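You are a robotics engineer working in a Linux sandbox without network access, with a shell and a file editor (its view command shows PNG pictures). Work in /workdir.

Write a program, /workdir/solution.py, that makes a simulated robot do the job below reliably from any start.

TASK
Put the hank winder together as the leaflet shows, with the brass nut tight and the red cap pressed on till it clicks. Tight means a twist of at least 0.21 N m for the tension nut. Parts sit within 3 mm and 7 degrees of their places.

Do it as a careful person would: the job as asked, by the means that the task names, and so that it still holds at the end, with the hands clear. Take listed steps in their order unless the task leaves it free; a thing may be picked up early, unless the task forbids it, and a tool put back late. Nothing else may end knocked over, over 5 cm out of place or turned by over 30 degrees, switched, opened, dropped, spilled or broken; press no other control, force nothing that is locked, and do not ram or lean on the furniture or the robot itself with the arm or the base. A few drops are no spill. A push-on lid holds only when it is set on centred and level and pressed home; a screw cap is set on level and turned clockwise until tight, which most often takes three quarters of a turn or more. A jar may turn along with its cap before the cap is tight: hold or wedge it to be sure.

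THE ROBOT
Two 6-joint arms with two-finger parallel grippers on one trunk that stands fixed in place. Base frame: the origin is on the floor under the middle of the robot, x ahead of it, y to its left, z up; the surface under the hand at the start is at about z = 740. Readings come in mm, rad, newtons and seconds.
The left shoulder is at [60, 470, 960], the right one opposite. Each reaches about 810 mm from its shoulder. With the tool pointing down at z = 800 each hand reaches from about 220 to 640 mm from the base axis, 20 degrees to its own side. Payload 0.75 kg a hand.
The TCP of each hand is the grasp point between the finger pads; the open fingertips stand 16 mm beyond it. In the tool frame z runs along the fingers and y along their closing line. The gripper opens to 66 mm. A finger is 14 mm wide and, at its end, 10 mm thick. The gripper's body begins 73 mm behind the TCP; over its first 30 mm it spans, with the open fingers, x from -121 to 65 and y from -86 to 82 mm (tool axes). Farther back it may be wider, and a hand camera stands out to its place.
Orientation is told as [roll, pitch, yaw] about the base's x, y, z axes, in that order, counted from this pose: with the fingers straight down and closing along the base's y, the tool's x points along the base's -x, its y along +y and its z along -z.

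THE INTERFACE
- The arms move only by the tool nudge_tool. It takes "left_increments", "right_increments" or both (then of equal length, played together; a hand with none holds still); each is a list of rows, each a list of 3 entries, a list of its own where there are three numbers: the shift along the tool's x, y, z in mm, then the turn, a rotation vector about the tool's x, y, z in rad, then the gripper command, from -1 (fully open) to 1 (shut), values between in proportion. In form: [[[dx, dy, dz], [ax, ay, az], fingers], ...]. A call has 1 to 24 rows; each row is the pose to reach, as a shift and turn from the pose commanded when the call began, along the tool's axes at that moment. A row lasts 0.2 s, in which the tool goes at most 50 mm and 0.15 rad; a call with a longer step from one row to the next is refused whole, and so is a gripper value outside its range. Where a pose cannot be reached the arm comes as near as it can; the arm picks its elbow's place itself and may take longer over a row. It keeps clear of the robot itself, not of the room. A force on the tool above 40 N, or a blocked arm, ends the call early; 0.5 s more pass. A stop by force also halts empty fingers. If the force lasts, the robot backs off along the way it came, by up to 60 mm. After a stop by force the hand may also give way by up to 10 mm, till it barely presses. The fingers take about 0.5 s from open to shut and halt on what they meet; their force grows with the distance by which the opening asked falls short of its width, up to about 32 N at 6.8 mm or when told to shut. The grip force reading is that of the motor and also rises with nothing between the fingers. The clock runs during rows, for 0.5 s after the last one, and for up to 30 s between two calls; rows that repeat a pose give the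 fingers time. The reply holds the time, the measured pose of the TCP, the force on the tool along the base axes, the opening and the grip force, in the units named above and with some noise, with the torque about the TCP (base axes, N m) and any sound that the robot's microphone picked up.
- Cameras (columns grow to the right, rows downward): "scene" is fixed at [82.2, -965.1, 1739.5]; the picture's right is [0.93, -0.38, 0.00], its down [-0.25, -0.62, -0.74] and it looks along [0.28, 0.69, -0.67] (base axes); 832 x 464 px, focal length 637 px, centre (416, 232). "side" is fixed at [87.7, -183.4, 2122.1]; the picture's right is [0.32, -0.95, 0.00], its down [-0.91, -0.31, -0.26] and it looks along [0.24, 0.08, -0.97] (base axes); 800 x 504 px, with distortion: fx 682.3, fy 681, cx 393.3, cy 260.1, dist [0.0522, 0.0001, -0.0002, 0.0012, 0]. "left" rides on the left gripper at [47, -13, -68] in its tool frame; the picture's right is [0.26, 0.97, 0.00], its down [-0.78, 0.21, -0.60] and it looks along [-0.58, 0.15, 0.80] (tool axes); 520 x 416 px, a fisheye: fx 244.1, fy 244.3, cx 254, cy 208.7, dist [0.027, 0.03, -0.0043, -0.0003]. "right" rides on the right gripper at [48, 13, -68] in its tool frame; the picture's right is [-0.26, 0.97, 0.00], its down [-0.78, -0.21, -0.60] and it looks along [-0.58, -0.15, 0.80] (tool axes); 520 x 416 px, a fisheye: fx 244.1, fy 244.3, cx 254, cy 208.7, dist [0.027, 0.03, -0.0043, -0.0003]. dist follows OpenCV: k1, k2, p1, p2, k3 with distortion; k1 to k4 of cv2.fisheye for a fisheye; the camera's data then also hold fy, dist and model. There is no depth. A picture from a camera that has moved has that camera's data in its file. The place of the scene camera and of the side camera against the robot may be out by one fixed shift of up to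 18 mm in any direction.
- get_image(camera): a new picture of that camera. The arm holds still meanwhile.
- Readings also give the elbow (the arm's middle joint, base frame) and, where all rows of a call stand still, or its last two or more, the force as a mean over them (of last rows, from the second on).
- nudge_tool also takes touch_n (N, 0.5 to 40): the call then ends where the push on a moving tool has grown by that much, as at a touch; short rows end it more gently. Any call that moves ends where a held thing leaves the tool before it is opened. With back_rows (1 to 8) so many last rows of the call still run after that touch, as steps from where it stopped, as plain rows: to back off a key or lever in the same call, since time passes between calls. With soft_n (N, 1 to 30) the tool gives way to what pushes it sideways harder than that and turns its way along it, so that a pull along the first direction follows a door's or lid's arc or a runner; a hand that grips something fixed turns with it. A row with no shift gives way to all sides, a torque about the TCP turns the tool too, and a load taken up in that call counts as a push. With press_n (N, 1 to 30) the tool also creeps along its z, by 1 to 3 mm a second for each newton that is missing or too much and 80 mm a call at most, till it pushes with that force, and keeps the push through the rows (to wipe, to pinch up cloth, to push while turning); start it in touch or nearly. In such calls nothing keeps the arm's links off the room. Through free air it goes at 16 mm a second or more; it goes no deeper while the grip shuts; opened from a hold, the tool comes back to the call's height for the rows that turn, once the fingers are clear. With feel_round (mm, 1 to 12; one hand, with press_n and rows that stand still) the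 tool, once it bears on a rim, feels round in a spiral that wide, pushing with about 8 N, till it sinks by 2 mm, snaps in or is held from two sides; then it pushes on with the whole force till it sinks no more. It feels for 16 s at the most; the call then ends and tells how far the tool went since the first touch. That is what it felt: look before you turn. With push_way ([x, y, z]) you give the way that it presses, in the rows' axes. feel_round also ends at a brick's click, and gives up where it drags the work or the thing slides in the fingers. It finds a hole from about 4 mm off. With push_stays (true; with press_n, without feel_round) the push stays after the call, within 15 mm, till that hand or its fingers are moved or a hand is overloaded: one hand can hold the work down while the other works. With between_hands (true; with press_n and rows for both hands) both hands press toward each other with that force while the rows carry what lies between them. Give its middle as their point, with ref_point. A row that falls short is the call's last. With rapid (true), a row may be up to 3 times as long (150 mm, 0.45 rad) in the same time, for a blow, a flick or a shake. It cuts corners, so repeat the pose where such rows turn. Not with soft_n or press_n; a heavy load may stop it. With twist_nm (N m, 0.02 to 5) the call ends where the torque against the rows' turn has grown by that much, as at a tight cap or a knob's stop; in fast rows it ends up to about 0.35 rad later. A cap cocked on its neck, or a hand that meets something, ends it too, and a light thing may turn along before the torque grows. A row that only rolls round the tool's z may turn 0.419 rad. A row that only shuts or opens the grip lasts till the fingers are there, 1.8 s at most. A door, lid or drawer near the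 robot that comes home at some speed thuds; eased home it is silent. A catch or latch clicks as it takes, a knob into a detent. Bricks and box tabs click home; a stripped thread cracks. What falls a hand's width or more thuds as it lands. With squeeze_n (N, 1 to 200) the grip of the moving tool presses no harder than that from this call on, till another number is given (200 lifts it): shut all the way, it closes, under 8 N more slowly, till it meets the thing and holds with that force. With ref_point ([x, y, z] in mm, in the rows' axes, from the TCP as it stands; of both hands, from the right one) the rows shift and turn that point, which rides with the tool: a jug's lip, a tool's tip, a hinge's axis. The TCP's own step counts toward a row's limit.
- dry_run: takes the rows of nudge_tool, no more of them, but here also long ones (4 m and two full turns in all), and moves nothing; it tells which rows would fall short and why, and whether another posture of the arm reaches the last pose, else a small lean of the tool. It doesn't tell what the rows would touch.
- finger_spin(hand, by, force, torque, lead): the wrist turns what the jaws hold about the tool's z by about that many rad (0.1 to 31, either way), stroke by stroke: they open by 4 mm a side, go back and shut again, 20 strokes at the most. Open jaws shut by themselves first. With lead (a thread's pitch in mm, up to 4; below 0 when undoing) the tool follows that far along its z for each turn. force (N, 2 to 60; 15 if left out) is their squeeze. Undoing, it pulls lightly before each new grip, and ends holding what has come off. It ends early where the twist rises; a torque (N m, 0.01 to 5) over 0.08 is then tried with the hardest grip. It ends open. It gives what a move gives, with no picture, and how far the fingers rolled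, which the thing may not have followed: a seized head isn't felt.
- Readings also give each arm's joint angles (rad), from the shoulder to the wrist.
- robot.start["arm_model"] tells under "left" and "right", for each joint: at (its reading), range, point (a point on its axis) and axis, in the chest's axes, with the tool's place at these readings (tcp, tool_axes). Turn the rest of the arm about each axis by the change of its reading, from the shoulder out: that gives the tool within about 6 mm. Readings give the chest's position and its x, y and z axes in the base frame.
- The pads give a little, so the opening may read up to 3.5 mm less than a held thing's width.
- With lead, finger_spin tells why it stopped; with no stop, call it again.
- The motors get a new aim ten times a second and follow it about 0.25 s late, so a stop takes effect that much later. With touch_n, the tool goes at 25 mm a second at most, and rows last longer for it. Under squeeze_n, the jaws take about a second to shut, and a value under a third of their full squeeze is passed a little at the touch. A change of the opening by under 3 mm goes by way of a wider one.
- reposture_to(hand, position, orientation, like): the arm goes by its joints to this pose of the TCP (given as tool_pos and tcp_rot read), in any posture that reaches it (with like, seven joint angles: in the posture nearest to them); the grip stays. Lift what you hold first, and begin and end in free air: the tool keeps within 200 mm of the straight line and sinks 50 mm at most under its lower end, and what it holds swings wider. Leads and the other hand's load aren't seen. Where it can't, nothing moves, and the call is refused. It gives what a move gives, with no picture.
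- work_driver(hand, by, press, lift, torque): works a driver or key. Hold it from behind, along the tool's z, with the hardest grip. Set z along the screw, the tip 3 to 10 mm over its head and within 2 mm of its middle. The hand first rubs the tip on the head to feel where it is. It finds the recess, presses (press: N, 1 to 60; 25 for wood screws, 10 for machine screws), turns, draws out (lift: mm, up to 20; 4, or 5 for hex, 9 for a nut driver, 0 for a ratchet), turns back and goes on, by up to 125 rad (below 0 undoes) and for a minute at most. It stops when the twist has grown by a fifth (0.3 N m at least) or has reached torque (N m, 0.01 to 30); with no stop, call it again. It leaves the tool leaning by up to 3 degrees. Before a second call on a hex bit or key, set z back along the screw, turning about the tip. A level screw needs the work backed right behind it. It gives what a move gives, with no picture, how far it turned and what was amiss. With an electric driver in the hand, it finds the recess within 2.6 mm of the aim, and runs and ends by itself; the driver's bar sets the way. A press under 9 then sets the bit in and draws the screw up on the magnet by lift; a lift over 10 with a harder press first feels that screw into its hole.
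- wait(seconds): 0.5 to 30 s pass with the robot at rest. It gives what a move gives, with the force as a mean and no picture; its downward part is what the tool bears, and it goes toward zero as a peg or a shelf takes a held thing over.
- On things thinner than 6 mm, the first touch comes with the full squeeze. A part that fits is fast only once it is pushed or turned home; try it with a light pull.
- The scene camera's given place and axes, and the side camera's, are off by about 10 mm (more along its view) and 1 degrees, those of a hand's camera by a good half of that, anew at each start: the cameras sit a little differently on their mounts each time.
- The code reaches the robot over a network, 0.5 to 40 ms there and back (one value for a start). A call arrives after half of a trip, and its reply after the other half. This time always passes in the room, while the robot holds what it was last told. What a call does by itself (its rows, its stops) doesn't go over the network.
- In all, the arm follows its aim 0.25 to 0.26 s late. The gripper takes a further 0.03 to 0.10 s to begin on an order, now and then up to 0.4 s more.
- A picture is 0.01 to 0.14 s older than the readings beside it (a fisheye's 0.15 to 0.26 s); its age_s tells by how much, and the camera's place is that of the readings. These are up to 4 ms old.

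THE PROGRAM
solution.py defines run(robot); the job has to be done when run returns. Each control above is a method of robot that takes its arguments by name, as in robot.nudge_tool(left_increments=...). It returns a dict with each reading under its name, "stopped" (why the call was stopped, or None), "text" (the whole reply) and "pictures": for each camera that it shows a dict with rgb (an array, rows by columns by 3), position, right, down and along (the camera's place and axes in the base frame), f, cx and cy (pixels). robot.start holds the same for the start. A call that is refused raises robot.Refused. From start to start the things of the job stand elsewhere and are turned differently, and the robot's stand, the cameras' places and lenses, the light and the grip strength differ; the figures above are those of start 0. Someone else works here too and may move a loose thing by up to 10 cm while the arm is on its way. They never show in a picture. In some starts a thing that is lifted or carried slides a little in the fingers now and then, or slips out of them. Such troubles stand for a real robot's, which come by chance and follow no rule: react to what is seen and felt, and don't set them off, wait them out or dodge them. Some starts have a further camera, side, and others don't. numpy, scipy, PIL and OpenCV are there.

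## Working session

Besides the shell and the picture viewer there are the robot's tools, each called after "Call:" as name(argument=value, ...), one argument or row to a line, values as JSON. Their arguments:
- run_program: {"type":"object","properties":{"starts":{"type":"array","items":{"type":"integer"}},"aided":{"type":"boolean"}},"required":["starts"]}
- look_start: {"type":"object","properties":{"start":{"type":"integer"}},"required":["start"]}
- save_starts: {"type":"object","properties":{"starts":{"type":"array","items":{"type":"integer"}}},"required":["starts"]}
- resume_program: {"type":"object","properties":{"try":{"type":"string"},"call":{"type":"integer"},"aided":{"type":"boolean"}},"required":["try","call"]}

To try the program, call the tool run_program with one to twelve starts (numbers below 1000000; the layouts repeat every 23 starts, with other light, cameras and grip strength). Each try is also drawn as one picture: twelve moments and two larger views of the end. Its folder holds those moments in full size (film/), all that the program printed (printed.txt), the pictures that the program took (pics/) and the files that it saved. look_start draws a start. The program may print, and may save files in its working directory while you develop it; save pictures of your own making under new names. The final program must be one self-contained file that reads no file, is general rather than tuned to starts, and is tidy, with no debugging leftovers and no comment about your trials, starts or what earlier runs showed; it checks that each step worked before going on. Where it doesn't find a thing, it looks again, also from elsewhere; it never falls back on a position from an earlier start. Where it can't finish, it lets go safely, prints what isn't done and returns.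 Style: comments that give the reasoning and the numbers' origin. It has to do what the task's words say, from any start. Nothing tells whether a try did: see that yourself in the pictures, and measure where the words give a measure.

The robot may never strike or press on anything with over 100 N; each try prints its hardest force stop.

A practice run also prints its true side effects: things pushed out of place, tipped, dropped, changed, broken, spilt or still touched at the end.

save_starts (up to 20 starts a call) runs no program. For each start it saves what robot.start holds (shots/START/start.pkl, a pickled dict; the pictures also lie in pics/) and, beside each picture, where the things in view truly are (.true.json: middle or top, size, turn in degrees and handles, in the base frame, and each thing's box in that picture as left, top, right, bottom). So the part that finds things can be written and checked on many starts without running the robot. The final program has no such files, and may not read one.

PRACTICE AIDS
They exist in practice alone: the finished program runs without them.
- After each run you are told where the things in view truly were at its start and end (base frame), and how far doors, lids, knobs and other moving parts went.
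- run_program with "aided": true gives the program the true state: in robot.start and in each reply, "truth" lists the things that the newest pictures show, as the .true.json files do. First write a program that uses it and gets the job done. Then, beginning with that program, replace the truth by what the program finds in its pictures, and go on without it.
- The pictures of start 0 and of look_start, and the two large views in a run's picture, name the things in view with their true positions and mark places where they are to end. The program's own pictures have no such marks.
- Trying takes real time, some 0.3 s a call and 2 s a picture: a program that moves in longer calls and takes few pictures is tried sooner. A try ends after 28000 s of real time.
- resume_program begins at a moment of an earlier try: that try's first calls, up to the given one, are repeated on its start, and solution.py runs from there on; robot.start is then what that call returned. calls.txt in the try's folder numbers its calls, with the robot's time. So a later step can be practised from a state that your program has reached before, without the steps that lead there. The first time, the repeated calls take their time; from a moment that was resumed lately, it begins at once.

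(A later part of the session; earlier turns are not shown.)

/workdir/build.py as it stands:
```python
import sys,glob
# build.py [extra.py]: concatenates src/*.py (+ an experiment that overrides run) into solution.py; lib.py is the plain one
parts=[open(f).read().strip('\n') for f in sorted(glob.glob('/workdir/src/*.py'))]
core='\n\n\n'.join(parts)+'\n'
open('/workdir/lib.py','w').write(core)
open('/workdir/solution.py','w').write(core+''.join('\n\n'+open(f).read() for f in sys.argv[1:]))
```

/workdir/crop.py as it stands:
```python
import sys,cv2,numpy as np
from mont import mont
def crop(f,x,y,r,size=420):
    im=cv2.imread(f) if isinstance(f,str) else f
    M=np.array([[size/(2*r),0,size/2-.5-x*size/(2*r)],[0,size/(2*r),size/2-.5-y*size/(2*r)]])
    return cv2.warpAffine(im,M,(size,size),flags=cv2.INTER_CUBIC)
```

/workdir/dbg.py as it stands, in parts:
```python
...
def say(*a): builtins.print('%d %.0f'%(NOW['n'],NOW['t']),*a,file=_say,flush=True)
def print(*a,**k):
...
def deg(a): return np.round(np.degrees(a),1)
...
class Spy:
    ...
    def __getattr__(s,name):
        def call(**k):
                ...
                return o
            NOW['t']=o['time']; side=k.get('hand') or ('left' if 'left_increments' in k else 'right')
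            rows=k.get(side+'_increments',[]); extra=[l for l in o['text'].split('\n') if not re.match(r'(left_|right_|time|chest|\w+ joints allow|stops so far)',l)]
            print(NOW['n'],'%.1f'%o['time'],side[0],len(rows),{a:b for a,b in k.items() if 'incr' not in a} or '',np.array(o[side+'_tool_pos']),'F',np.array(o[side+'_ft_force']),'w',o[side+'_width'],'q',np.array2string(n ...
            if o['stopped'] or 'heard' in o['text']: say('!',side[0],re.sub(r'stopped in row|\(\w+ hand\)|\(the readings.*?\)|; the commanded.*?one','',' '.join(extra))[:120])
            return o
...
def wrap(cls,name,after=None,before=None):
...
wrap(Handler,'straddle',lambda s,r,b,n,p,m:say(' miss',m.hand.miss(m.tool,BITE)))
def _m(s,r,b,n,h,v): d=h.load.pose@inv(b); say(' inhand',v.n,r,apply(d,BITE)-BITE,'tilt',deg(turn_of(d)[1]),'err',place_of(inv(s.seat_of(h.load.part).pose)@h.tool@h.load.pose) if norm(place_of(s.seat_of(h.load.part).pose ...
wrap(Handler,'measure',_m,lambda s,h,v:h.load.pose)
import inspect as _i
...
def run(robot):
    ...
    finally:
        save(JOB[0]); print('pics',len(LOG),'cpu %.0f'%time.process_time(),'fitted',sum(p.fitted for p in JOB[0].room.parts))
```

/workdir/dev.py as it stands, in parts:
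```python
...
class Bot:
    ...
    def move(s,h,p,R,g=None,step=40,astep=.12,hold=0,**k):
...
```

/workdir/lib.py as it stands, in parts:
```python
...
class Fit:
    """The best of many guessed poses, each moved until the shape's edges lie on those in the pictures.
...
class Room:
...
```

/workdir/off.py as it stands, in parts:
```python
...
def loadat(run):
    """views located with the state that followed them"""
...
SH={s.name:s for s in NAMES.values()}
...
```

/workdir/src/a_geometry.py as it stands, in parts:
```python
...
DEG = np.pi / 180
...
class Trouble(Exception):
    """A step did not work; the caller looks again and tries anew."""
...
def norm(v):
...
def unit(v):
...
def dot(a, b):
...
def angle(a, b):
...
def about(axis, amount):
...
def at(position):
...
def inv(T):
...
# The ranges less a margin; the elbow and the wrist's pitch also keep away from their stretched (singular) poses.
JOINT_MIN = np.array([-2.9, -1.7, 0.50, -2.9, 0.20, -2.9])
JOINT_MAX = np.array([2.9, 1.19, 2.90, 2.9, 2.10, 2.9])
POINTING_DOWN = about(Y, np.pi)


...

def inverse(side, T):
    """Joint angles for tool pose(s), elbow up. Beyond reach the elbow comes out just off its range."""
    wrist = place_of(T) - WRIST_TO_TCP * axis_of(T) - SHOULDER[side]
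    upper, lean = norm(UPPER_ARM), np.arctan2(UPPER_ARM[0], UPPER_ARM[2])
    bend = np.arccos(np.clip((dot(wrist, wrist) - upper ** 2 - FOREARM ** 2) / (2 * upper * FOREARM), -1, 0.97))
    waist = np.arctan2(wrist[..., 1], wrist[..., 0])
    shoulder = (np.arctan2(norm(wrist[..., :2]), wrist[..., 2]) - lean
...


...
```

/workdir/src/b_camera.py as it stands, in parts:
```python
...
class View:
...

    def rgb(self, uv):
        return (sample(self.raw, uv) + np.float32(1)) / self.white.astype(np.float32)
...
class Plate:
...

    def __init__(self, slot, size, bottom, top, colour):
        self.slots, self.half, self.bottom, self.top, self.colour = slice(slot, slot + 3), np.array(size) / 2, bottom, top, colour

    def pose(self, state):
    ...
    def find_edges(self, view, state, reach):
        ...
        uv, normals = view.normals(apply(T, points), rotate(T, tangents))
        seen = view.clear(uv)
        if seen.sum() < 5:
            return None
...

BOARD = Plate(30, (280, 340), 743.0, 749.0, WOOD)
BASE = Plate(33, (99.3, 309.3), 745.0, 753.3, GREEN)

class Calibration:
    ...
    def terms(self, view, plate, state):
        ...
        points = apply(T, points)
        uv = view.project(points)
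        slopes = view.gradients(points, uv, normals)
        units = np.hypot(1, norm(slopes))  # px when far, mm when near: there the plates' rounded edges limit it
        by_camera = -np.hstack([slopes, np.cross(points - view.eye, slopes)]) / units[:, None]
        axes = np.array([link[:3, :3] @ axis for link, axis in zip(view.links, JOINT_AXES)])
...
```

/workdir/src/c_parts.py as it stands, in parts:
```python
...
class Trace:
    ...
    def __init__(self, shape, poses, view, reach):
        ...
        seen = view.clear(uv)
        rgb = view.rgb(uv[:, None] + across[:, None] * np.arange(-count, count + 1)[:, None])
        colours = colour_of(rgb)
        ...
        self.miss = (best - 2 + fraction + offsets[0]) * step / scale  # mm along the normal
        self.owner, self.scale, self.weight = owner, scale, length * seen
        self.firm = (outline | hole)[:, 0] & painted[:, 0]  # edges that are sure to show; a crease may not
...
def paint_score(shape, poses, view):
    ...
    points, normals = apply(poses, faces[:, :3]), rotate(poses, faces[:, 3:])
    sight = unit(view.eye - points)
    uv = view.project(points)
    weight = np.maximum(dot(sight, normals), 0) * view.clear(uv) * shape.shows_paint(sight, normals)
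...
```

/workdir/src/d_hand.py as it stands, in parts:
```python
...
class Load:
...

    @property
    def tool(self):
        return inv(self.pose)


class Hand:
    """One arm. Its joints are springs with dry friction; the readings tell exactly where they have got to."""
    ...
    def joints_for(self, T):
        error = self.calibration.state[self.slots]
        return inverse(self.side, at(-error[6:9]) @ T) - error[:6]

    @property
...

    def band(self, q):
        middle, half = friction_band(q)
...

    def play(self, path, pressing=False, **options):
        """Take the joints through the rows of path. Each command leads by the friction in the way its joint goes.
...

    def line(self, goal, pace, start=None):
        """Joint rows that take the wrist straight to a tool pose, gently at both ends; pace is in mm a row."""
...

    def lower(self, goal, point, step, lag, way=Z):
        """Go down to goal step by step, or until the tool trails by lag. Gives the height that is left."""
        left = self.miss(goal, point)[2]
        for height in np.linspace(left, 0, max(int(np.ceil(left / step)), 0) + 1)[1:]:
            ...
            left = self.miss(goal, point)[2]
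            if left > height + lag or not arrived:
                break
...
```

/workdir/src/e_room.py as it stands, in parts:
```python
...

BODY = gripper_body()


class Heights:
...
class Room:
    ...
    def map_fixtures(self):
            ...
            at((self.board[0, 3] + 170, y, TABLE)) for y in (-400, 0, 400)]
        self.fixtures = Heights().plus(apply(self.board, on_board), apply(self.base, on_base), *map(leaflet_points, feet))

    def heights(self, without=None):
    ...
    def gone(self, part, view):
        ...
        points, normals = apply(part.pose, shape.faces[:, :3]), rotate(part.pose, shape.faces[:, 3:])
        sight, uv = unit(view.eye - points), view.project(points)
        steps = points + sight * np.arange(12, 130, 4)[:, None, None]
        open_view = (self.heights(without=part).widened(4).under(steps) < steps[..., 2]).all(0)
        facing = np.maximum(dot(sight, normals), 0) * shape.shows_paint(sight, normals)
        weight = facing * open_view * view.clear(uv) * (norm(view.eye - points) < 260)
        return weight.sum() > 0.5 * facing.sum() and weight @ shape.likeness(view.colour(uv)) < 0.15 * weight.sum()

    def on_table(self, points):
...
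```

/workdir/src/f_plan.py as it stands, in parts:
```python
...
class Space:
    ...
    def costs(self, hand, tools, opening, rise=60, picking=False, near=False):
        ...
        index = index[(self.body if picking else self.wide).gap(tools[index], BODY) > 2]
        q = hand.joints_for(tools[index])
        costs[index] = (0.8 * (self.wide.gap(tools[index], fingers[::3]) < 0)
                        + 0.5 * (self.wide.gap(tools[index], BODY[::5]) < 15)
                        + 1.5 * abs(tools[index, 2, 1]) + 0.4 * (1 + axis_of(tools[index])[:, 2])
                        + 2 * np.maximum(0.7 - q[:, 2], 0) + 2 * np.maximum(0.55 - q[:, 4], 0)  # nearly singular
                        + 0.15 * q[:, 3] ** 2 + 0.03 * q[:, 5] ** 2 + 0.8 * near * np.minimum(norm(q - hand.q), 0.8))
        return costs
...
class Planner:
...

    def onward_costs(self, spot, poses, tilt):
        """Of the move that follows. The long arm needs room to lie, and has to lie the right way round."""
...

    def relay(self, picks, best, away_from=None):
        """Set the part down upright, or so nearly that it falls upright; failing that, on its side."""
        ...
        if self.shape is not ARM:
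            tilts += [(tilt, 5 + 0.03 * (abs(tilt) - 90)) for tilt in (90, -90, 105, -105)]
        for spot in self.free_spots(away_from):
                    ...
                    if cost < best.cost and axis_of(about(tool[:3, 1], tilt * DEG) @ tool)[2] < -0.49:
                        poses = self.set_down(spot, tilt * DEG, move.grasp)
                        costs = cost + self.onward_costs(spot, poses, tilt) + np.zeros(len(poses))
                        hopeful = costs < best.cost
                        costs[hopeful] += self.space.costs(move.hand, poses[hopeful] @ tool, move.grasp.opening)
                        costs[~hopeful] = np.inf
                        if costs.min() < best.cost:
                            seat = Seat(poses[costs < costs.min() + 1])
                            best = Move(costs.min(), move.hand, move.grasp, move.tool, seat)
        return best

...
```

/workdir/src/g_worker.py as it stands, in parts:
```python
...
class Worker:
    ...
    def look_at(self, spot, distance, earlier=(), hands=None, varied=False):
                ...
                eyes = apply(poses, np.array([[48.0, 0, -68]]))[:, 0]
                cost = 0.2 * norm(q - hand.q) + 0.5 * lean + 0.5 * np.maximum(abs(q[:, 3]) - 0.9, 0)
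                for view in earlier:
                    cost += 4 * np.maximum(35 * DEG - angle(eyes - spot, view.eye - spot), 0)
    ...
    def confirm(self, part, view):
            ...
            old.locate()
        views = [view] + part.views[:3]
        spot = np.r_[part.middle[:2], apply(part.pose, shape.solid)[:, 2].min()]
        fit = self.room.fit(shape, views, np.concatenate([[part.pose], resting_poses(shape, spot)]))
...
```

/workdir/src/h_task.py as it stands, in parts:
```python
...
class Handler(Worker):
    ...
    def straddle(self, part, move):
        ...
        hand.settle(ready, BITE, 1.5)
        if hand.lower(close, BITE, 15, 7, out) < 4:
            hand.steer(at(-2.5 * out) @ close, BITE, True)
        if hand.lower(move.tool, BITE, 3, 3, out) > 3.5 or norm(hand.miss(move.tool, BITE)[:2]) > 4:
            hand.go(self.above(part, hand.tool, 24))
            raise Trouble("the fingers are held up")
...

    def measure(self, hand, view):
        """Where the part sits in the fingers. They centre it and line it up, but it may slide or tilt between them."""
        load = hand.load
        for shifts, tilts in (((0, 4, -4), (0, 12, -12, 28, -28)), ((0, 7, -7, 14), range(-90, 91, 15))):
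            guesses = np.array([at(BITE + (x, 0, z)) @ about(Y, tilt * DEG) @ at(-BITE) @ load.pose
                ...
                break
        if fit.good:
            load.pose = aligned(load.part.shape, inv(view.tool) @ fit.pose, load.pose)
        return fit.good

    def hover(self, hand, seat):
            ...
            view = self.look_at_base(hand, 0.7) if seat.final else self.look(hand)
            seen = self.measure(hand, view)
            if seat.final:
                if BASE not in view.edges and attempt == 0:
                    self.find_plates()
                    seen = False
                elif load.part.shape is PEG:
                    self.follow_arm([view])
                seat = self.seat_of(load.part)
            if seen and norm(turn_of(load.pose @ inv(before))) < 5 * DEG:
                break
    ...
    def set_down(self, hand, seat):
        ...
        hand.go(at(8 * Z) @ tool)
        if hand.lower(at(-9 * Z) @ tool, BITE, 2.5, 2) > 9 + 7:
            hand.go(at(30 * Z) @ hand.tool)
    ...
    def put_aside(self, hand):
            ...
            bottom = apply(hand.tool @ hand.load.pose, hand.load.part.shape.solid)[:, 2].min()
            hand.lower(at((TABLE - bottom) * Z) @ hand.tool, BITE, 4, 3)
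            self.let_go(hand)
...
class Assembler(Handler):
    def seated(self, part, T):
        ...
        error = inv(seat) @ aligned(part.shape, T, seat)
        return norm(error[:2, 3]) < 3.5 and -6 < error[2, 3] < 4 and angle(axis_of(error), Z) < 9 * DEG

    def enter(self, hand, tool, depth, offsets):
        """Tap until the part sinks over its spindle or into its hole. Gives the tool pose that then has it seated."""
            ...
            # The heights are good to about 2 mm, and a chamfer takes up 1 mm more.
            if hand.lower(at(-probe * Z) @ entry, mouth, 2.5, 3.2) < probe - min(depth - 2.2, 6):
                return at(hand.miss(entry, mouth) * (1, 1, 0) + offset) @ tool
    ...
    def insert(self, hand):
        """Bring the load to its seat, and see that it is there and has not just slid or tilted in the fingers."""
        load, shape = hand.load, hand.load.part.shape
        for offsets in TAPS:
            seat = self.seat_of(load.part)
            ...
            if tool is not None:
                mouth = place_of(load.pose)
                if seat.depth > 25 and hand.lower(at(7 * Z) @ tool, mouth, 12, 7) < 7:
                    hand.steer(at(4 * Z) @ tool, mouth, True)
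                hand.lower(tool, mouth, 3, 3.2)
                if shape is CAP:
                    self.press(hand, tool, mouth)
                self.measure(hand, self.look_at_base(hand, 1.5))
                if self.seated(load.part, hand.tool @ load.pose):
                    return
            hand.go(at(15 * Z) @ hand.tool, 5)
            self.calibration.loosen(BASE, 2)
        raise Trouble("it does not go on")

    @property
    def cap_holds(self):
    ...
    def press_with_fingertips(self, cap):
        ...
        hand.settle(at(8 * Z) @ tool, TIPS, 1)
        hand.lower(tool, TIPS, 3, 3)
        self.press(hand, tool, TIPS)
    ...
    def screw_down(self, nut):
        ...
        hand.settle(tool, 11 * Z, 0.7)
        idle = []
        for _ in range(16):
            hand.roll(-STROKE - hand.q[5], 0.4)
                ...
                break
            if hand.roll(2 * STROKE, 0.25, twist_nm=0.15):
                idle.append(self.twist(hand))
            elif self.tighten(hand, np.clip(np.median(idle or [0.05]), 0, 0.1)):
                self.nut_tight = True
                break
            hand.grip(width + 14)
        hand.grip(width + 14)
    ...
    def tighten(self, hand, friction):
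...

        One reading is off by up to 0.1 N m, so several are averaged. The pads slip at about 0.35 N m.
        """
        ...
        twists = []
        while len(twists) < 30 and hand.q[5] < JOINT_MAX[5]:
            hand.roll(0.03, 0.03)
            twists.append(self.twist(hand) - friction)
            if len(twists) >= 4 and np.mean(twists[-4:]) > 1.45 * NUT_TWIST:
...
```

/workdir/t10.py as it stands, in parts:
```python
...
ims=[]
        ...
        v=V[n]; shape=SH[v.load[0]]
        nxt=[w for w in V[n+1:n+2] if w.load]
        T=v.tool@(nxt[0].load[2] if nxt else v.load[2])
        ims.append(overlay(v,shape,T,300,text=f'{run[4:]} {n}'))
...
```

```bash
cd /workdir && cat > ed.py <<'E'
def rep(fn,*pairs):
    p='/workdir/'+fn; s=open(p).read()
    for a,b in zip(pairs[::2],pairs[1::2]):
        assert s.count(a)==1,(fn,s.count(a),a[:70]); s=s.replace(a,b)
    open(p,'w').write(s)
E
python - <<'E'
from ed import rep
rep('src/a_geometry.py',
'''JOINT_MIN = np.array([-2.9, -1.7, 0.50, -2.9, 0.20, -2.9])''','''JOINT_MIN = np.array([-2.9, -1.7, 0.60, -2.9, 0.20, -2.9])''',
'''POINTING_DOWN = about(Y, np.pi)
''','''STRETCHED = 0.82  # below this elbow angle the joints' friction alone reads as up to 40 N along the arm
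POINTING_DOWN = about(Y, np.pi)
''',
'''def inverse(side, T):
    """Joint angles for tool pose(s), elbow up. Beyond reach the elbow comes out just off its range."""''',
'''def inverse(side, T, least_elbow=0.0):
    """Joint angles for tool pose(s), elbow up. The tool falls short of a pose that takes a straighter elbow."""''',
'''    bend = np.arccos(np.clip((dot(wrist, wrist) - upper ** 2 - FOREARM ** 2) / (2 * upper * FOREARM), -1, 0.97))
''','''    bend = np.arccos(np.clip((dot(wrist, wrist) - upper ** 2 - FOREARM ** 2) / (2 * upper * FOREARM), -1, 1))
    bend = np.maximum(bend, least_elbow - lean)
''')
rep('src/b_camera.py',
'''    def rgb(self, uv):''','''    def shows(self, points):
        """Which points are in the picture, not behind the fingers and not down in a cup or a socket."""
        shown = self.clear(self.project(points))
        for plate in (BOARD, BASE):
            hollows = apply(plate.pose(self.hand.calibration.state), plate.hollows[:, :3])
            for (x, y, top), radius in zip(hollows, plate.hollows[:, 3]):
                shown &= (points[..., 2] > top) | (np.hypot(points[..., 0] - x, points[..., 1] - y) > radius)
        return shown

    def rgb(self, uv):''',
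'''    def __init__(self, slot, size, bottom, top, colour):
        self.slots, self.half, self.bottom, self.top, self.colour = slice(slot, slot + 3), np.array(size) / 2, bottom, top, colour
''','''    def __init__(self, slot, size, bottom, top, colour, hollows):
        """hollows: x, y, height of the rim and radius of whatever a part's foot may be hidden in."""
        self.slots, self.half, self.hollows = slice(slot, slot + 3), np.array(size) / 2, np.array(hollows, float)
        self.bottom, self.top, self.colour = bottom, top, colour
''',
'''BOARD = Plate(30, (280, 340), 743.0, 749.0, WOOD)
BASE = Plate(33, (99.3, 309.3), 745.0, 753.3, GREEN)''',
'''# The board has the line guide's holder and two cups for pegs; the base has a socket, and later the arm's two holes.
BOARD = Plate(30, (280, 340), 743.0, 749.0, WOOD, [(90, -125, 766, 16), (90, -50, 763, 9), (90, 20, 763, 9)])
BASE = Plate(33, (99.3, 309.3), 745.0, 753.3, GREEN, [(0, 52, 775, 16), (0, 0, 797, 11), (0, -130, 797, 11)])''')
rep('src/c_parts.py',
'''        seen = view.clear(uv)
        rgb = view.rgb(uv[:, None]''','''        rgb = view.rgb(uv[:, None]''',
'''owner, scale, length * seen''','''owner, scale, length * view.shows(point)''',
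'''    uv = view.project(points)
    weight = np.maximum(dot(sight, normals), 0) * view.clear(uv) * shape.shows_paint(sight, normals)
    score = (weight * (shape.likeness(view.colour(uv)) - 0.7)).sum(1) * len(shape.faces) / len(faces)
''','''    weight = np.maximum(dot(sight, normals), 0) * view.shows(points) * shape.shows_paint(sight, normals)
    paint = shape.likeness(view.colour(view.project(points)))
    score = (weight * (paint - 0.7)).sum(1) * len(shape.faces) / len(faces)
''')
rep('src/d_hand.py',
'''        return inverse(self.side, at(-error[6:9]) @ T) - error[:6]
''','''        return inverse(self.side, at(-error[6:9]) @ T, JOINT_MIN[2] - 0.06) - error[:6]
''',
'''    def band(self, q):''','''    @property
    def slack(self):
        """A resting shoulder sticks till its command has gone on by up to 0.4 degrees: so many mm at the tool."""
        return 0.45 * DEG * max(norm((place_of(self.tool) - SHOULDER[self.side])[:2]), 400)

    def band(self, q):''')
s=open('src/d_hand.py').read()
a=s.index('    def play(self'); b=s.index('    def line(self')
s=s[:a]+'''    def commands(self, path):
        """Commands for the rows of path, and the way that each joint goes last. Each leads by its friction."""
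        middle, half = self.band(self.q)
        angles, ways, commands = self.q, 0, [self.q + self.lead]
        wanted = self.q + np.clip(self.lead, middle - half, middle + half)
        for q in path:
            middle, half = self.band(q)
            moves = abs(q - angles) > 0.025 * DEG
            ways = np.where(moves, np.sign(q - angles), ways)
            wanted = np.where(moves, q + middle + ways * half, wanted)
            angles = np.where(moves, q, angles)
            # Where a joint turns back its command leaps, and a row may take only 50 mm and 0.15 rad.
            step = inv(forward(self.side, commands[-1])) @ forward(self.side, wanted)
            excess = max(1, norm(place_of(step)) / 45, norm(turn_of(step)) / 0.135)
            commands.append(commands[-1] + (wanted - commands[-1]) / excess)
        return np.array(commands), ways

    def learn(self, before, ways):
        """After a move through free air: a joint that has turned back shows how wide its band is."""
        middle, half = self.band(self.q)
        if norm(self.q - before) < 0.15:
            excess = ways * (self.lead - middle) / half - 1
            learnt = self.friction * (1 + (ways * self.ways < 0) * np.clip(0.25 * excess, -0.15, 0.15))
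            self.friction = np.clip(learnt, 0.5, 1.8)
            middle, half = self.band(self.q)
        # A joint that has moved trails at the band's edge; one that has not is somewhere within the band.
        moved = (ways != 0) & (abs(self.q - before) > 0.06 * DEG)
        self.lead = np.where(moved, middle + ways * half, np.clip(self.lead, middle - half, middle + half))
        self.ways = np.where(moved, ways, self.ways)

    def play(self, path, pressing=False, **options):
        """Take the joints through the rows of path. False if something has stopped them.

        pressing: the tool may be held up. It then pushes with 1 to 2 N for each mm that it falls short, and the
        next call takes that push off again.
        """
        path, stops = list(path), 0
        while path:
            before, rows, path = self.q, path[:24], path[24:]
            commands, ways = self.commands(rows)
            poses = forward(self.side, commands)
            arrived = self.send(inv(poses[0]) @ poses[1:], **options)
            if arrived:
                self.lead = commands[-1] - self.q
                if not pressing:
                    self.learn(before, ways)
            if self.load and not self.holding:
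                raise Trouble("it is not between the fingers")
            if not arrived:
                stops += 1
                if self.q[2] > STRETCHED or stops > 2:
                    return False
                path = rows[norm(np.array(rows) - self.q).argmin():] + rows[-1:] + path
        return True

'''+s[b:]
open('src/d_hand.py','w').write(s)
rep('src/d_hand.py',
'''    def lower(self, goal, point, step, lag, way=Z):
        """Go down to goal step by step, or until the tool trails by lag. Gives the height that is left."""
''','''    def lower(self, goal, point, step, way=Z):
        """Go down to goal step by step, or until the tool is held up. Gives the height that is left.

        In long steps the elbow joins in, which makes them less exact.
        """
''',
'''            if left > height + lag or not arrived:''','''            if left > height + self.slack + 4 * (step > 5) or not arrived:''')
rep('src/e_room.py',
'''        self.fixtures = Heights().plus(apply(self.board, on_board), apply(self.base, on_base), *map(leaflet_points, feet))
''','''        self.fixtures = Heights().plus(apply(self.board, on_board), apply(self.base, on_base), DECK,
                                       *map(leaflet_points, feet))
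''',
'''BODY = gripper_body()
''','''BODY = gripper_body()
DECK = slab(130, 0, 838, 34, 650)  # the robot's own, which carries both arms: up to x = 160 and z = 833, and a margin
''',
'''        sight, uv = unit(view.eye - points), view.project(points)
''','''        sight = unit(view.eye - points)
''',
'''        weight = facing * open_view * view.clear(uv) * (norm(view.eye - points) < 260)
        return weight.sum() > 0.5 * facing.sum() and weight @ shape.likeness(view.colour(uv)) < 0.15 * weight.sum()
''','''        weight = facing * open_view * view.shows(points) * (norm(view.eye - points) < 260)
        paint = shape.likeness(view.colour(view.project(points)))
        return weight.sum() > 0.5 * facing.sum() and weight @ paint < 0.15 * weight.sum()
''')
rep('src/f_plan.py',
'''        q = hand.joints_for(tools[index])
''','''        q, raised = (hand.joints_for(at(up * Z) @ tools[index]) for up in (0, rise))
''',
'''                        + 2 * np.maximum(0.7 - q[:, 2], 0) + 2 * np.maximum(0.55 - q[:, 4], 0)  # nearly singular
''','''                        + 7 * np.maximum(STRETCHED - np.minimum(q, raised)[:, 2], 0)
                        + 2 * np.maximum(0.55 - q[:, 4], 0)  # a nearly straight wrist is singular too
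''')
s=open('src/f_plan.py').read()
a=s.index('    def onward_costs('); b=s.index('    def relay(')
s=s[:a]+'''    def onward_cost(self, T):
        """Of the move that follows once the part rests at T, if there is room for it; 6 stands for a further relay."""
        key = tuple(np.r_[place_of(T), axis_of(T), T[:2, 0] ** 2, T[0, 0] * T[1, 0]][:6 if self.shape.round else 9].round(2))
        if key not in self.known:
            self.known[key] = np.inf
            if self.space.wide.gap(T[None], self.shape.solid[::7]) > -1:
                cost = self.direct(self.picks(T, self.upright[:1 if self.shape is ARM else 2])).cost
                self.known[key] = min(cost, np.inf if self.shape is ARM else 6)
        return self.known[key]

'''+s[b:]
open('src/f_plan.py','w').write(s)
rep('src/f_plan.py',
'''                        poses = self.set_down(spot, tilt * DEG, move.grasp)
                        costs = cost + self.onward_costs(spot, poses, tilt) + np.zeros(len(poses))
                        hopeful = costs < best.cost
                        costs[hopeful] += self.space.costs(move.hand, poses[hopeful] @ tool, move.grasp.opening)
                        costs[~hopeful] = np.inf
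                        if costs.min() < best.cost:
                            seat = Seat(poses[costs < costs.min() + 1])
                            best = Move(costs.min(), move.hand, move.grasp, move.tool, seat)
''','''                        poses = self.set_down(spot, tilt * DEG, move.grasp)
                        rests = self.set_down(spot, round(tilt / 90) * 90 * DEG, move.grasp)
                        costs = cost + self.space.costs(move.hand, poses @ tool, move.grasp.opening)
                        costs += [self.onward_cost(T) if so_far < best.cost else np.inf for T, so_far in zip(rests, costs)]
                        if costs.min() < best.cost:
                            seat = Seat(poses[costs < costs.min() + 0.6])
                            best = Move(costs.min(), move.hand, move.grasp, move.tool, seat)
''',
'''[(tilt, 5 + 0.03 * (abs(tilt) - 90))''','''[(tilt, 3 + 0.03 * (abs(tilt) - 90))''')
rep('src/g_worker.py',
'''        views = [view] + part.views[:3]
''','''        views = [view] + [old for old in part.views if angle(old.eye - part.middle, view.eye - part.middle) > 15 * DEG][:3]
''',
'''                cost = 0.2 * norm(q - hand.q) + 0.5 * lean + 0.5 * np.maximum(abs(q[:, 3]) - 0.9, 0)
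''','''                cost = (0.2 * norm(q - hand.q) + 0.5 * lean + 0.5 * np.maximum(abs(q[:, 3]) - 0.9, 0)
                        + 7 * np.maximum(STRETCHED - q[:, 2], 0))
''')
rep('src/h_task.py',
'''        if hand.lower(close, BITE, 15, 7, out) < 4:
            hand.steer(at(-2.5 * out) @ close, BITE, True)
        if hand.lower(move.tool, BITE, 3, 3, out) > 3.5 or norm(hand.miss(move.tool, BITE)[:2]) > 4:
''','''        if hand.lower(close, BITE, 15, out) < 4:
            hand.steer(at(-2.5 * out) @ close, BITE, True)
        if 1.8 < hand.lower(move.tool, BITE, 3, out) < hand.slack + 3:
            hand.steer(at(-2 * out) @ move.tool, BITE, True, pressing=True)
        miss = hand.miss(move.tool, BITE)
        if miss[2] > 4 or norm(miss[:2]) > 4:
''',
'''BITE, 2.5, 2) > 9 + 7:''','''BITE, 2.5) > 9 + 7:''',
'''@ hand.tool, BITE, 4, 3)''','''@ hand.tool, BITE, 4)''',
'''mouth, 2.5, 3.2) <''','''mouth, 2.5) <''',
'''        hand.lower(tool, TIPS, 3, 3)''','''        hand.lower(tool, TIPS, 3)''',
'''        return norm(error[:2, 3]) < 3.5 and -6 < error[2, 3] < 4 and angle(axis_of(error), Z) < 9 * DEG
''','''        return norm(error[:2, 3]) < 5.5 and -6 < error[2, 3] < 4 and angle(axis_of(error), Z) < 12 * DEG
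''',
'''        load, shape = hand.load, hand.load.part.shape
        for offsets in TAPS:''','''        load, doubted = hand.load, False
        for offsets in TAPS:''',
'''                mouth = place_of(load.pose)
                if seat.depth > 25 and hand.lower(at(7 * Z) @ tool, mouth, 12, 7) < 7:
                    hand.steer(at(4 * Z) @ tool, mouth, True)
                hand.lower(tool, mouth, 3, 3.2)
                if shape is CAP:
                    self.press(hand, tool, mouth)
                self.measure(hand, self.look_at_base(hand, 1.5))
                if self.seated(load.part, hand.tool @ load.pose):
                    return
''','''                mouth = place_of(load.pose)
                if seat.depth > 25 and hand.lower(at(7 * Z) @ tool, mouth, 12) < 7:
                    hand.steer(at(4 * Z) @ tool, mouth, True)
                hand.lower(tool, mouth, 3)
                if load.part.shape is CAP:
                    self.press(hand, tool, mouth)
                    if self.cap_holds:
                        return
                # Seated, it is partly hidden and easily misjudged: if it feels right a second time, that counts.
                seen = self.measure(load, self.look_at_base(hand, 1.5))
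                if doubted or self.seated(load.part, hand.tool @ (load.pose if seen is None else seen)):
                    return
                doubted = True
''',
'''    def measure(self, hand, view):
        """Where the part sits in the fingers. They centre it and line it up, but it may slide or tilt between them."""
        load = hand.load
''','''    def measure(self, load, view):
        """A part's pose in the fingers, or None. They centre it and line it up, but it may slide or tilt between them."""
''',
'''        if fit.good:
            load.pose = aligned(load.part.shape, inv(view.tool) @ fit.pose, load.pose)
        return fit.good
''','''        return aligned(load.part.shape, inv(view.tool) @ fit.pose, load.pose) if fit.good else None
''',
'''            seen = self.measure(hand, view)
            if seat.final:
                if BASE not in view.edges and attempt == 0:
                    self.find_plates()
                    seen = False
''','''            seen = self.measure(load, view)
            load.pose = before if seen is None else seen
            if seat.final:
                if BASE not in view.edges and attempt == 0:
                    self.find_plates()
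                    seen = None
''',
'''            if seen and norm(turn_of(load.pose @ inv(before))) < 5 * DEG:''','''            if seen is not None and norm(turn_of(seen @ inv(before))) < 5 * DEG:''',
'''        idle = []
''','''        twists = [0.05]  # at the strokes' ends; the wrist's own friction reads as about that much
''',
'''            if hand.roll(2 * STROKE, 0.25, twist_nm=0.15):
                idle.append(self.twist(hand))
            elif self.tighten(hand, np.clip(np.median(idle or [0.05]), 0, 0.1)):
                self.nut_tight = True
                break
''','''            # Under this light grip the pads slip at about 0.15 N m, so the stop on twist may not come.
            stiff = twists[-1] > 0.17 or not hand.roll(2 * STROKE, 0.35, twist_nm=0.15)
            if stiff and self.tighten(hand, np.clip(np.median(twists), 0, 0.1)):
                self.nut_tight = True
                break
            twists.append(self.twist(hand))
''',
'''so several are averaged. The pads slip at about 0.35 N m.''','''so several are averaged.''',
'''        while len(twists) < 30 and hand.q[5] < JOINT_MAX[5]:
            hand.roll(0.03, 0.03)
''','''        while len(twists) < 40 and hand.q[5] < JOINT_MAX[5]:
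            hand.roll(0.02, 0.03)
''')
rep('dbg.py',
'''def _m(s,r,b,n,h,v): d=h.load.pose@inv(b); say(' inhand',v.n,r,apply(d,BITE)-BITE,'tilt',deg(turn_of(d)[1]),'err',place_of(inv(s.seat_of(h.load.part).pose)@h.tool@h.load.pose) if norm(place_of(s.seat_of(h.load.part).pose-h.tool@h.load.pose))<15 else '')
wrap(Handler,'measure',_m,lambda s,h,v:h.load.pose)''',
'''def _m(s,r,b,n,l,v):
    v.log['seen']=r
    if r is None: return say(' inhand',v.n,'NONE')
    d=r@inv(l.pose); e=place_of(v.tool@r-s.seat_of(l.part).pose); say(' inhand',v.n,apply(d,BITE)-BITE,'tilt',deg(turn_of(d)[1]),'err %s'%e if norm(e)<15 else '')
wrap(Handler,'measure',_m)''',
'''            NOW['t']=o['time'];''','''            if o['time']>LIMIT: raise SystemError('time limit')
            NOW['t']=o['time'];''',
'''LOG=[];''','''LIMIT=2000; import resource
LOG=[];''',
''''cpu %.0f'%time.process_time(),''',''''cpu %.0f'%time.process_time(),'mem',resource.getrusage(0).ru_maxrss//1024,''',
'''if o['stopped'] or 'heard' in o['text']:''','''if o['stopped'] or 'heard' in o['text'] or 'out of reach' in o['text']:''')
rep('t10.py','''        nxt=[w for w in V[n+1:n+2] if w.load]
        T=v.tool@(nxt[0].load[2] if nxt else v.load[2])''','''        T=v.tool@(v.seen if getattr(v,'seen',None) is not None else v.load[2])''')
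E
python build.py dbg.py; cat > t13.py <<'E'
from off import *
import sys
# re-measure in-hand fits offline
class L: pass
for a in sys.argv[1:]:
    run,ns=a.split(':'); V,cal,hs=loadat(run)
    for n in (map(int,ns.split(',')) if ns else [k for k,v in enumerate(V) if v.load]):
        v=V[n]; cal.state=v.after; l=L(); l.part=Part(SH[v.load[0]]); l.pose=v.load[2]; r=Handler.measure(None,l,v)
        if r is None: print(n,'None'); continue
        d=r@inv(l.pose); print(run[4:],n,v.load[0],(apply(d,BITE)-BITE).round(1),np.degrees(turn_of(d)[1]).round(1))
E
python t13.py 015_start10:48,51,54,60,63,66,72 015_start2:48,55,77,83,60
```

```text
start10 48 line guide [ 2.5  0.1 -4.7] -9.6
start10 51 line guide [ 0.5 -0.1 -0.5] -1.2
start10 54 line guide [ 0.5  0.  -0.7] -1.1
start10 60 line guide [ 2.6  0.2 -4.9] -10.7
start10 63 line guide [ 0.7 -0.  -3.5] -9.4
start10 66 line guide [ 0.9 -0.1 -3. ] -8.8
start10 72 line guide [-1.  -0.   0.9] 0.5
start2 48 line guide [ 1.1  0.1 -1.7] -1.5
start2 55 line guide [ 1.1  0.1 -1.2] -0.6
start2 77 peg [ 4.7  0.1 -8.5] -51.6
start2 83 peg [ 0.   0.1 -0.3] -0.0
start2 60 bush [-1.8 -0.3  5.2] 8.6
```

```bash
cd /workdir && cat > t14.py <<'E'
from off import *
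for run,ns in (('015_start10',(24,31,38,42,48,51,54,60,63)),('015_start2',(21,28,32,37,48,55,60,68,72,77,83,85,92)),('015_start17',(21,25,33,37))):
    V,cal,hs=loadat(run)
    for n in ns:
        v=V[n]; cal.state=v.after; shape=SH[v.load[0]]; T=v.load[2]; out=[]
        for P in (T,T@at(-10*Z),at(BITE)@about(Y,.4)@at(-BITE)@T,at(BITE)@about(Y,-.4)@at(-BITE)@T):
            f=Fit(shape,[v],(v.tool@P)[None],(2,1.5,1.2),(1,.5,1,.015,.05,.015),v.tool); d=inv(v.tool)@f.pose@inv(P)
            out.append('%.2f/%3.0f'%(f.quality,f.score))
            if P is T: o='%s %.1f'%((apply(d,BITE)-BITE).round(1),np.degrees(turn_of(d)[1]))
        print(run[4:],n,shape.name[-6:],*out,o)
E
python t14.py
```

```text
start10 24 washer 0.53/ 22 0.16/  4 0.26/  6 0.48/ 18 [ 0.  -0.1  0.6] -2.9
start10 31 spool 0.63/ 36 0.38/ 21 0.26/ 11 0.39/ 15 [-0.3 -0.2  0.1] -1.2
start10 38 cone 0.60/ 27 0.37/ 14 0.62/ 19 0.56/ 18 [-0.1  0.1  0.3] -1.3
start10 42 nut 0.79/ 28 0.20/  4 0.48/ 13 0.51/ 15 [-0.1  0.2  0.2] -0.3
start10 48  guide 0.36/  6 0.33/  1 0.13/ -2 0.13/  2 [ 0.2 -0.2 -0.1] -0.4
start10 51  guide 0.37/  6 0.32/  2 0.12/ -2 0.13/  2 [ 0.3 -0.1  0. ] -0.5
start10 54  guide 0.37/  5 0.31/  1 0.07/ -3 0.05/  1 [ 0.1 -0.1 -0.1] -0.5
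start10 60  guide 0.31/  5 0.35/  1 0.11/ -2 0.07/  2 [ 0. -0.  0.] 0.2
start10 63  guide 0.29/  5 0.31/  1 0.04/ -4 0.17/  1 [-0.2 -0.  -0. ] 0.1
start2 21 washer 0.52/ 18 0.27/  8 0.34/  8 0.46/ 14 [ 0.1  0.3 -0.3] -2.5
start2 28 spool 0.62/ 34 0.34/ 18 0.18/  4 0.39/ 16 [-0.8 -0.5  1.1] -1.6
start2 32 cone 0.48/ 17 0.12/  1 0.42/ 10 0.30/  9 [ 0.2 -0.1 -0.8] 1.2
start2 37 nut 0.81/ 26 0.14/  0 0.36/  7 0.34/  7 [-0.   0.1  0.2] -0.3
start2 48  guide 0.65/  7 0.14/  1 0.09/  7 0.57/  5 [ 0.  -0.2 -0.1] 0.3
start2 55  guide 0.35/  6 0.37/  3 0.05/ -3 0.14/  3 [ 0.1 -0.1  0.1] 0.3
start2 60 bush 0.32/  7 0.21/ -2 0.00/  2 0.17/ -4 [ 0.2 -0.1  0.1] 0.0
start2 68 ng arm 0.52/ 17 0.26/  3 0.21/ -7 0.18/-15 [ 0.3  0.5 -0.3] 0.3
start2 72 ed cap 0.76/ 16 0.08/ -1 0.68/ 12 0.65/ 11 [-0.1 -0.1  0. ] 0.3
start2 77 peg 0.37/ -1 0.15/ -6 0.17/ -6 0.20/ -3 [-0.6 -0.   0.1] -0.5
start2 83 peg 0.64/ 18 0.25/  5 0.29/  2 0.23/  2 [-0.   0.1 -0.2] 0.1
start2 85 peg 0.66/ 19 0.22/  4 0.28/  2 0.21/  2 [ 0.2 -0.3  0.1] 0.1
start2 92 peg 0.65/ 21 0.25/  6 0.28/  3 0.28/  3 [ 0.2  0.3 -0.1] 0.3
start17 21 washer 0.52/ 19 0.08/ -2 0.23/  3 0.24/  3 [0.1 0.4 0.5] -0.9
start17 25 spool 0.54/ 32 0.23/  9 0.29/ 11 0.31/ 12 [-0.2  0.1  0.5] -2.1
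start17 33 cone 0.69/ 26 0.24/  8 0.33/  6 0.59/ 18 [ 0.2 -0.1 -0. ] -1.6
start17 37 nut 0.80/ 25 0.18/ -0 0.38/  8 0.30/  7 [-2.1 -0.1 -0. ] -0.6
```

```bash
cd /workdir && python - <<'E'
from ed import rep
rep('src/h_task.py',
'''                seen = self.measure(load, self.look_at_base(hand, 1.5))
                if doubted or self.seated(load.part, hand.tool @ (load.pose if seen is None else seen)):
''','''                if doubted or self.seated(load.part, self.held_pose(load, self.look_at_base(hand, 1.5))):
''',
'''    def enter(self, hand, tool, depth, offsets):''','''    def held_pose(self, load, view):
        """Where the load is: as it was in the fingers, unless the picture shows it pushed up or tilted by much."""
        guesses = [load.pose @ at(z * Z) for z in (0, 9, 18)]
        guesses += [at(BITE) @ about(Y, tilt * DEG) @ at(-BITE) @ load.pose for tilt in (25, -25, 50, -50)]
        fit = Fit(load.part.shape, [view], view.tool @ guesses, (2, 1.5, 1.2), (1, 0.5, 1, 0.015, 0.05, 0.015), view.tool)
        return fit.pose if fit.good else view.tool @ load.pose

    def enter(self, hand, tool, depth, offsets):''')
rep('dbg.py','''TW=[]
''','''wrap(Assembler,'held_pose',lambda s,r,b,n,l,v:say(' held',v.n,place_of(r-s.seat_of(l.part).pose),'' if s.seated(l.part,r) else 'DOUBT'))
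TW=[]
''')
E
python build.py dbg.py; cat > t14.py <<'E'
from off import *
class L: pass
for run,ns in (('015_start10',(24,31,38,42,48,51,54,60,63)),('015_start2',(21,28,32,37,48,55,60,68,72,77,83,85,92)),('015_start17',(21,25,33,37))):
    V,cal,hs=loadat(run); out=[]
    for n in ns:
        v=V[n]; cal.state=v.after; l=L(); l.part=Part(SH[v.load[0]]); l.pose=v.load[2]; T=v.tool@l.pose; r=Assembler.held_pose(None,l,v)
        l.pose=l.pose@at(-12*Z); r2=Assembler.held_pose(None,l,v)
        out.append('%s %.1f/%.1f'%(v.load[0][-5:],norm(place_of(r-T)),norm(place_of(r2-T))))
    print(run,out)
V,cal,hs=loadat('015_start2'); A=Assembler.__new__(Assembler); A.room=Room(cal)
for idx,ns in ((4,[56]),(4,[94,95]),(7,[73]),(7,[94,95]),(8,[86]),(9,[93]),(8,[94,95]),(9,[94,95])):
    cal.state=V[ns[-1]].after; p=A.room.parts[idx]; seat=A.seat_of(p).pose
    f=Fit(p.shape,[V[n] for n in ns],at(np.outer((0,7,14),Z))@seat,(4,3,2,1.2),(2,2,3,.1,.1,.2)); print(p.shape.name,ns,'%.2f %.0f'%(f.quality,f.score),place_of(f.pose-seat),A.seated(p,f.pose))
V,cal,hs=loadat('015_start17'); A.room=Room(cal)
for idx,ns in ((1,[26]),(1,[26,27])):
    cal.state=V[ns[-1]].after; p=A.room.parts[idx]; seat=A.seat_of(p).pose
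    f=Fit(p.shape,[V[n] for n in ns],at(np.outer((0,7,14),Z))@seat,(4,3,2,1.2),(2,2,3,.1,.1,.2)); print(p.shape.name,ns,'%.2f %.0f'%(f.quality,f.score),place_of(f.pose-seat),A.seated(p,f.pose))
E
python t14.py; rm v/room*.pkl; time python t2.py 17 10 2
```

```text
015_start10 ['asher 0.7/1.8', 'spool 0.8/1.0', 'cone 0.3/1.2', 'nut 0.3/1.2', 'guide 0.2/12.0', 'guide 0.1/12.0', 'guide 0.2/12.0', 'guide 0.1/12.0', 'guide 0.1/12.0']
015_start2 ['asher 0.5/1.7', 'spool 1.8/2.0', 'cone 1.0/1.6', 'nut 0.2/1.1', 'guide 0.0/12.0', 'guide 0.3/12.0', 'bush 0.3/1.2', 'g arm 0.7/2.1', 'd cap 0.2/1.2', 'peg 0.0/12.0', 'peg 0.2/1.3', 'peg 0.4/1.2', 'peg 0.5/0.9']
015_start17 ['asher 0.6/1.6', 'spool 1.2/1.6', 'cone 0.1/0.6', 'nut 2.2/2.6']
line guide [56] 0.70 16 [ 0.98 -0.75  0.46] True
line guide [94, 95] 0.52 24 [ 0.27 -0.17 -0.26] True
red cap [73] 0.61 21 [-0.97 -0.23  4.01] False
red cap [94, 95] 0.78 48 [ 0.02 -0.38  2.88] True
peg [86] 0.61 23 [ 1.46 -0.55  0.17] True
peg [93] 0.53 20 [-0.11  0.43 -0.73] True
peg [94, 95] 0.44 29 [ 1.49 -0.59  0.11] True
peg [94, 95] 0.69 27 [-0.85 -0.08  0.58] True
spool [26] 0.58 42 [ 1.85 -2.99  0.08] True
spool [26, 27] 0.44 59 [ 1.53 -0.89  1.94] True
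17 spool:r-0(0.0) 1s | nut:l-30(1.9) 1s | guide:r-40(1.4) 0s | bush:l-15(2.1)>293,36/0 r-0(0.0) 4s | g arm:l-20(2.9)>301,-115/0 r-0(0.1) 4s | d cap:r-20(0.3) 1s | peg:l-0(2.0)>357,-3/0 r-0(0.0) 4s | peg:r-30(0.7) 1s
10 asher:NONE 2s | bush:r-20(0.4) 1s | g arm:r-10(1.2) 0s | d cap:l-0(2.0)>287,30/0 r-0(0.0) 2s | peg:r-0(0.0) 1s
2 spool:r-35(1.3) 1s | guide:r-50(2.9) 0s | bush:r-30(0.7) 1s | g arm:l-5(2.5)>422,19/0 r-20(0.4) 3s | d cap:r-15(0.2) 0s | peg:l-0(2.0)>358,3/0 r-0(0.0) 4s | peg:r-40(1.2) 0s
real	1m44.712s
user	2m9.018s
sys	0m0.540s
```

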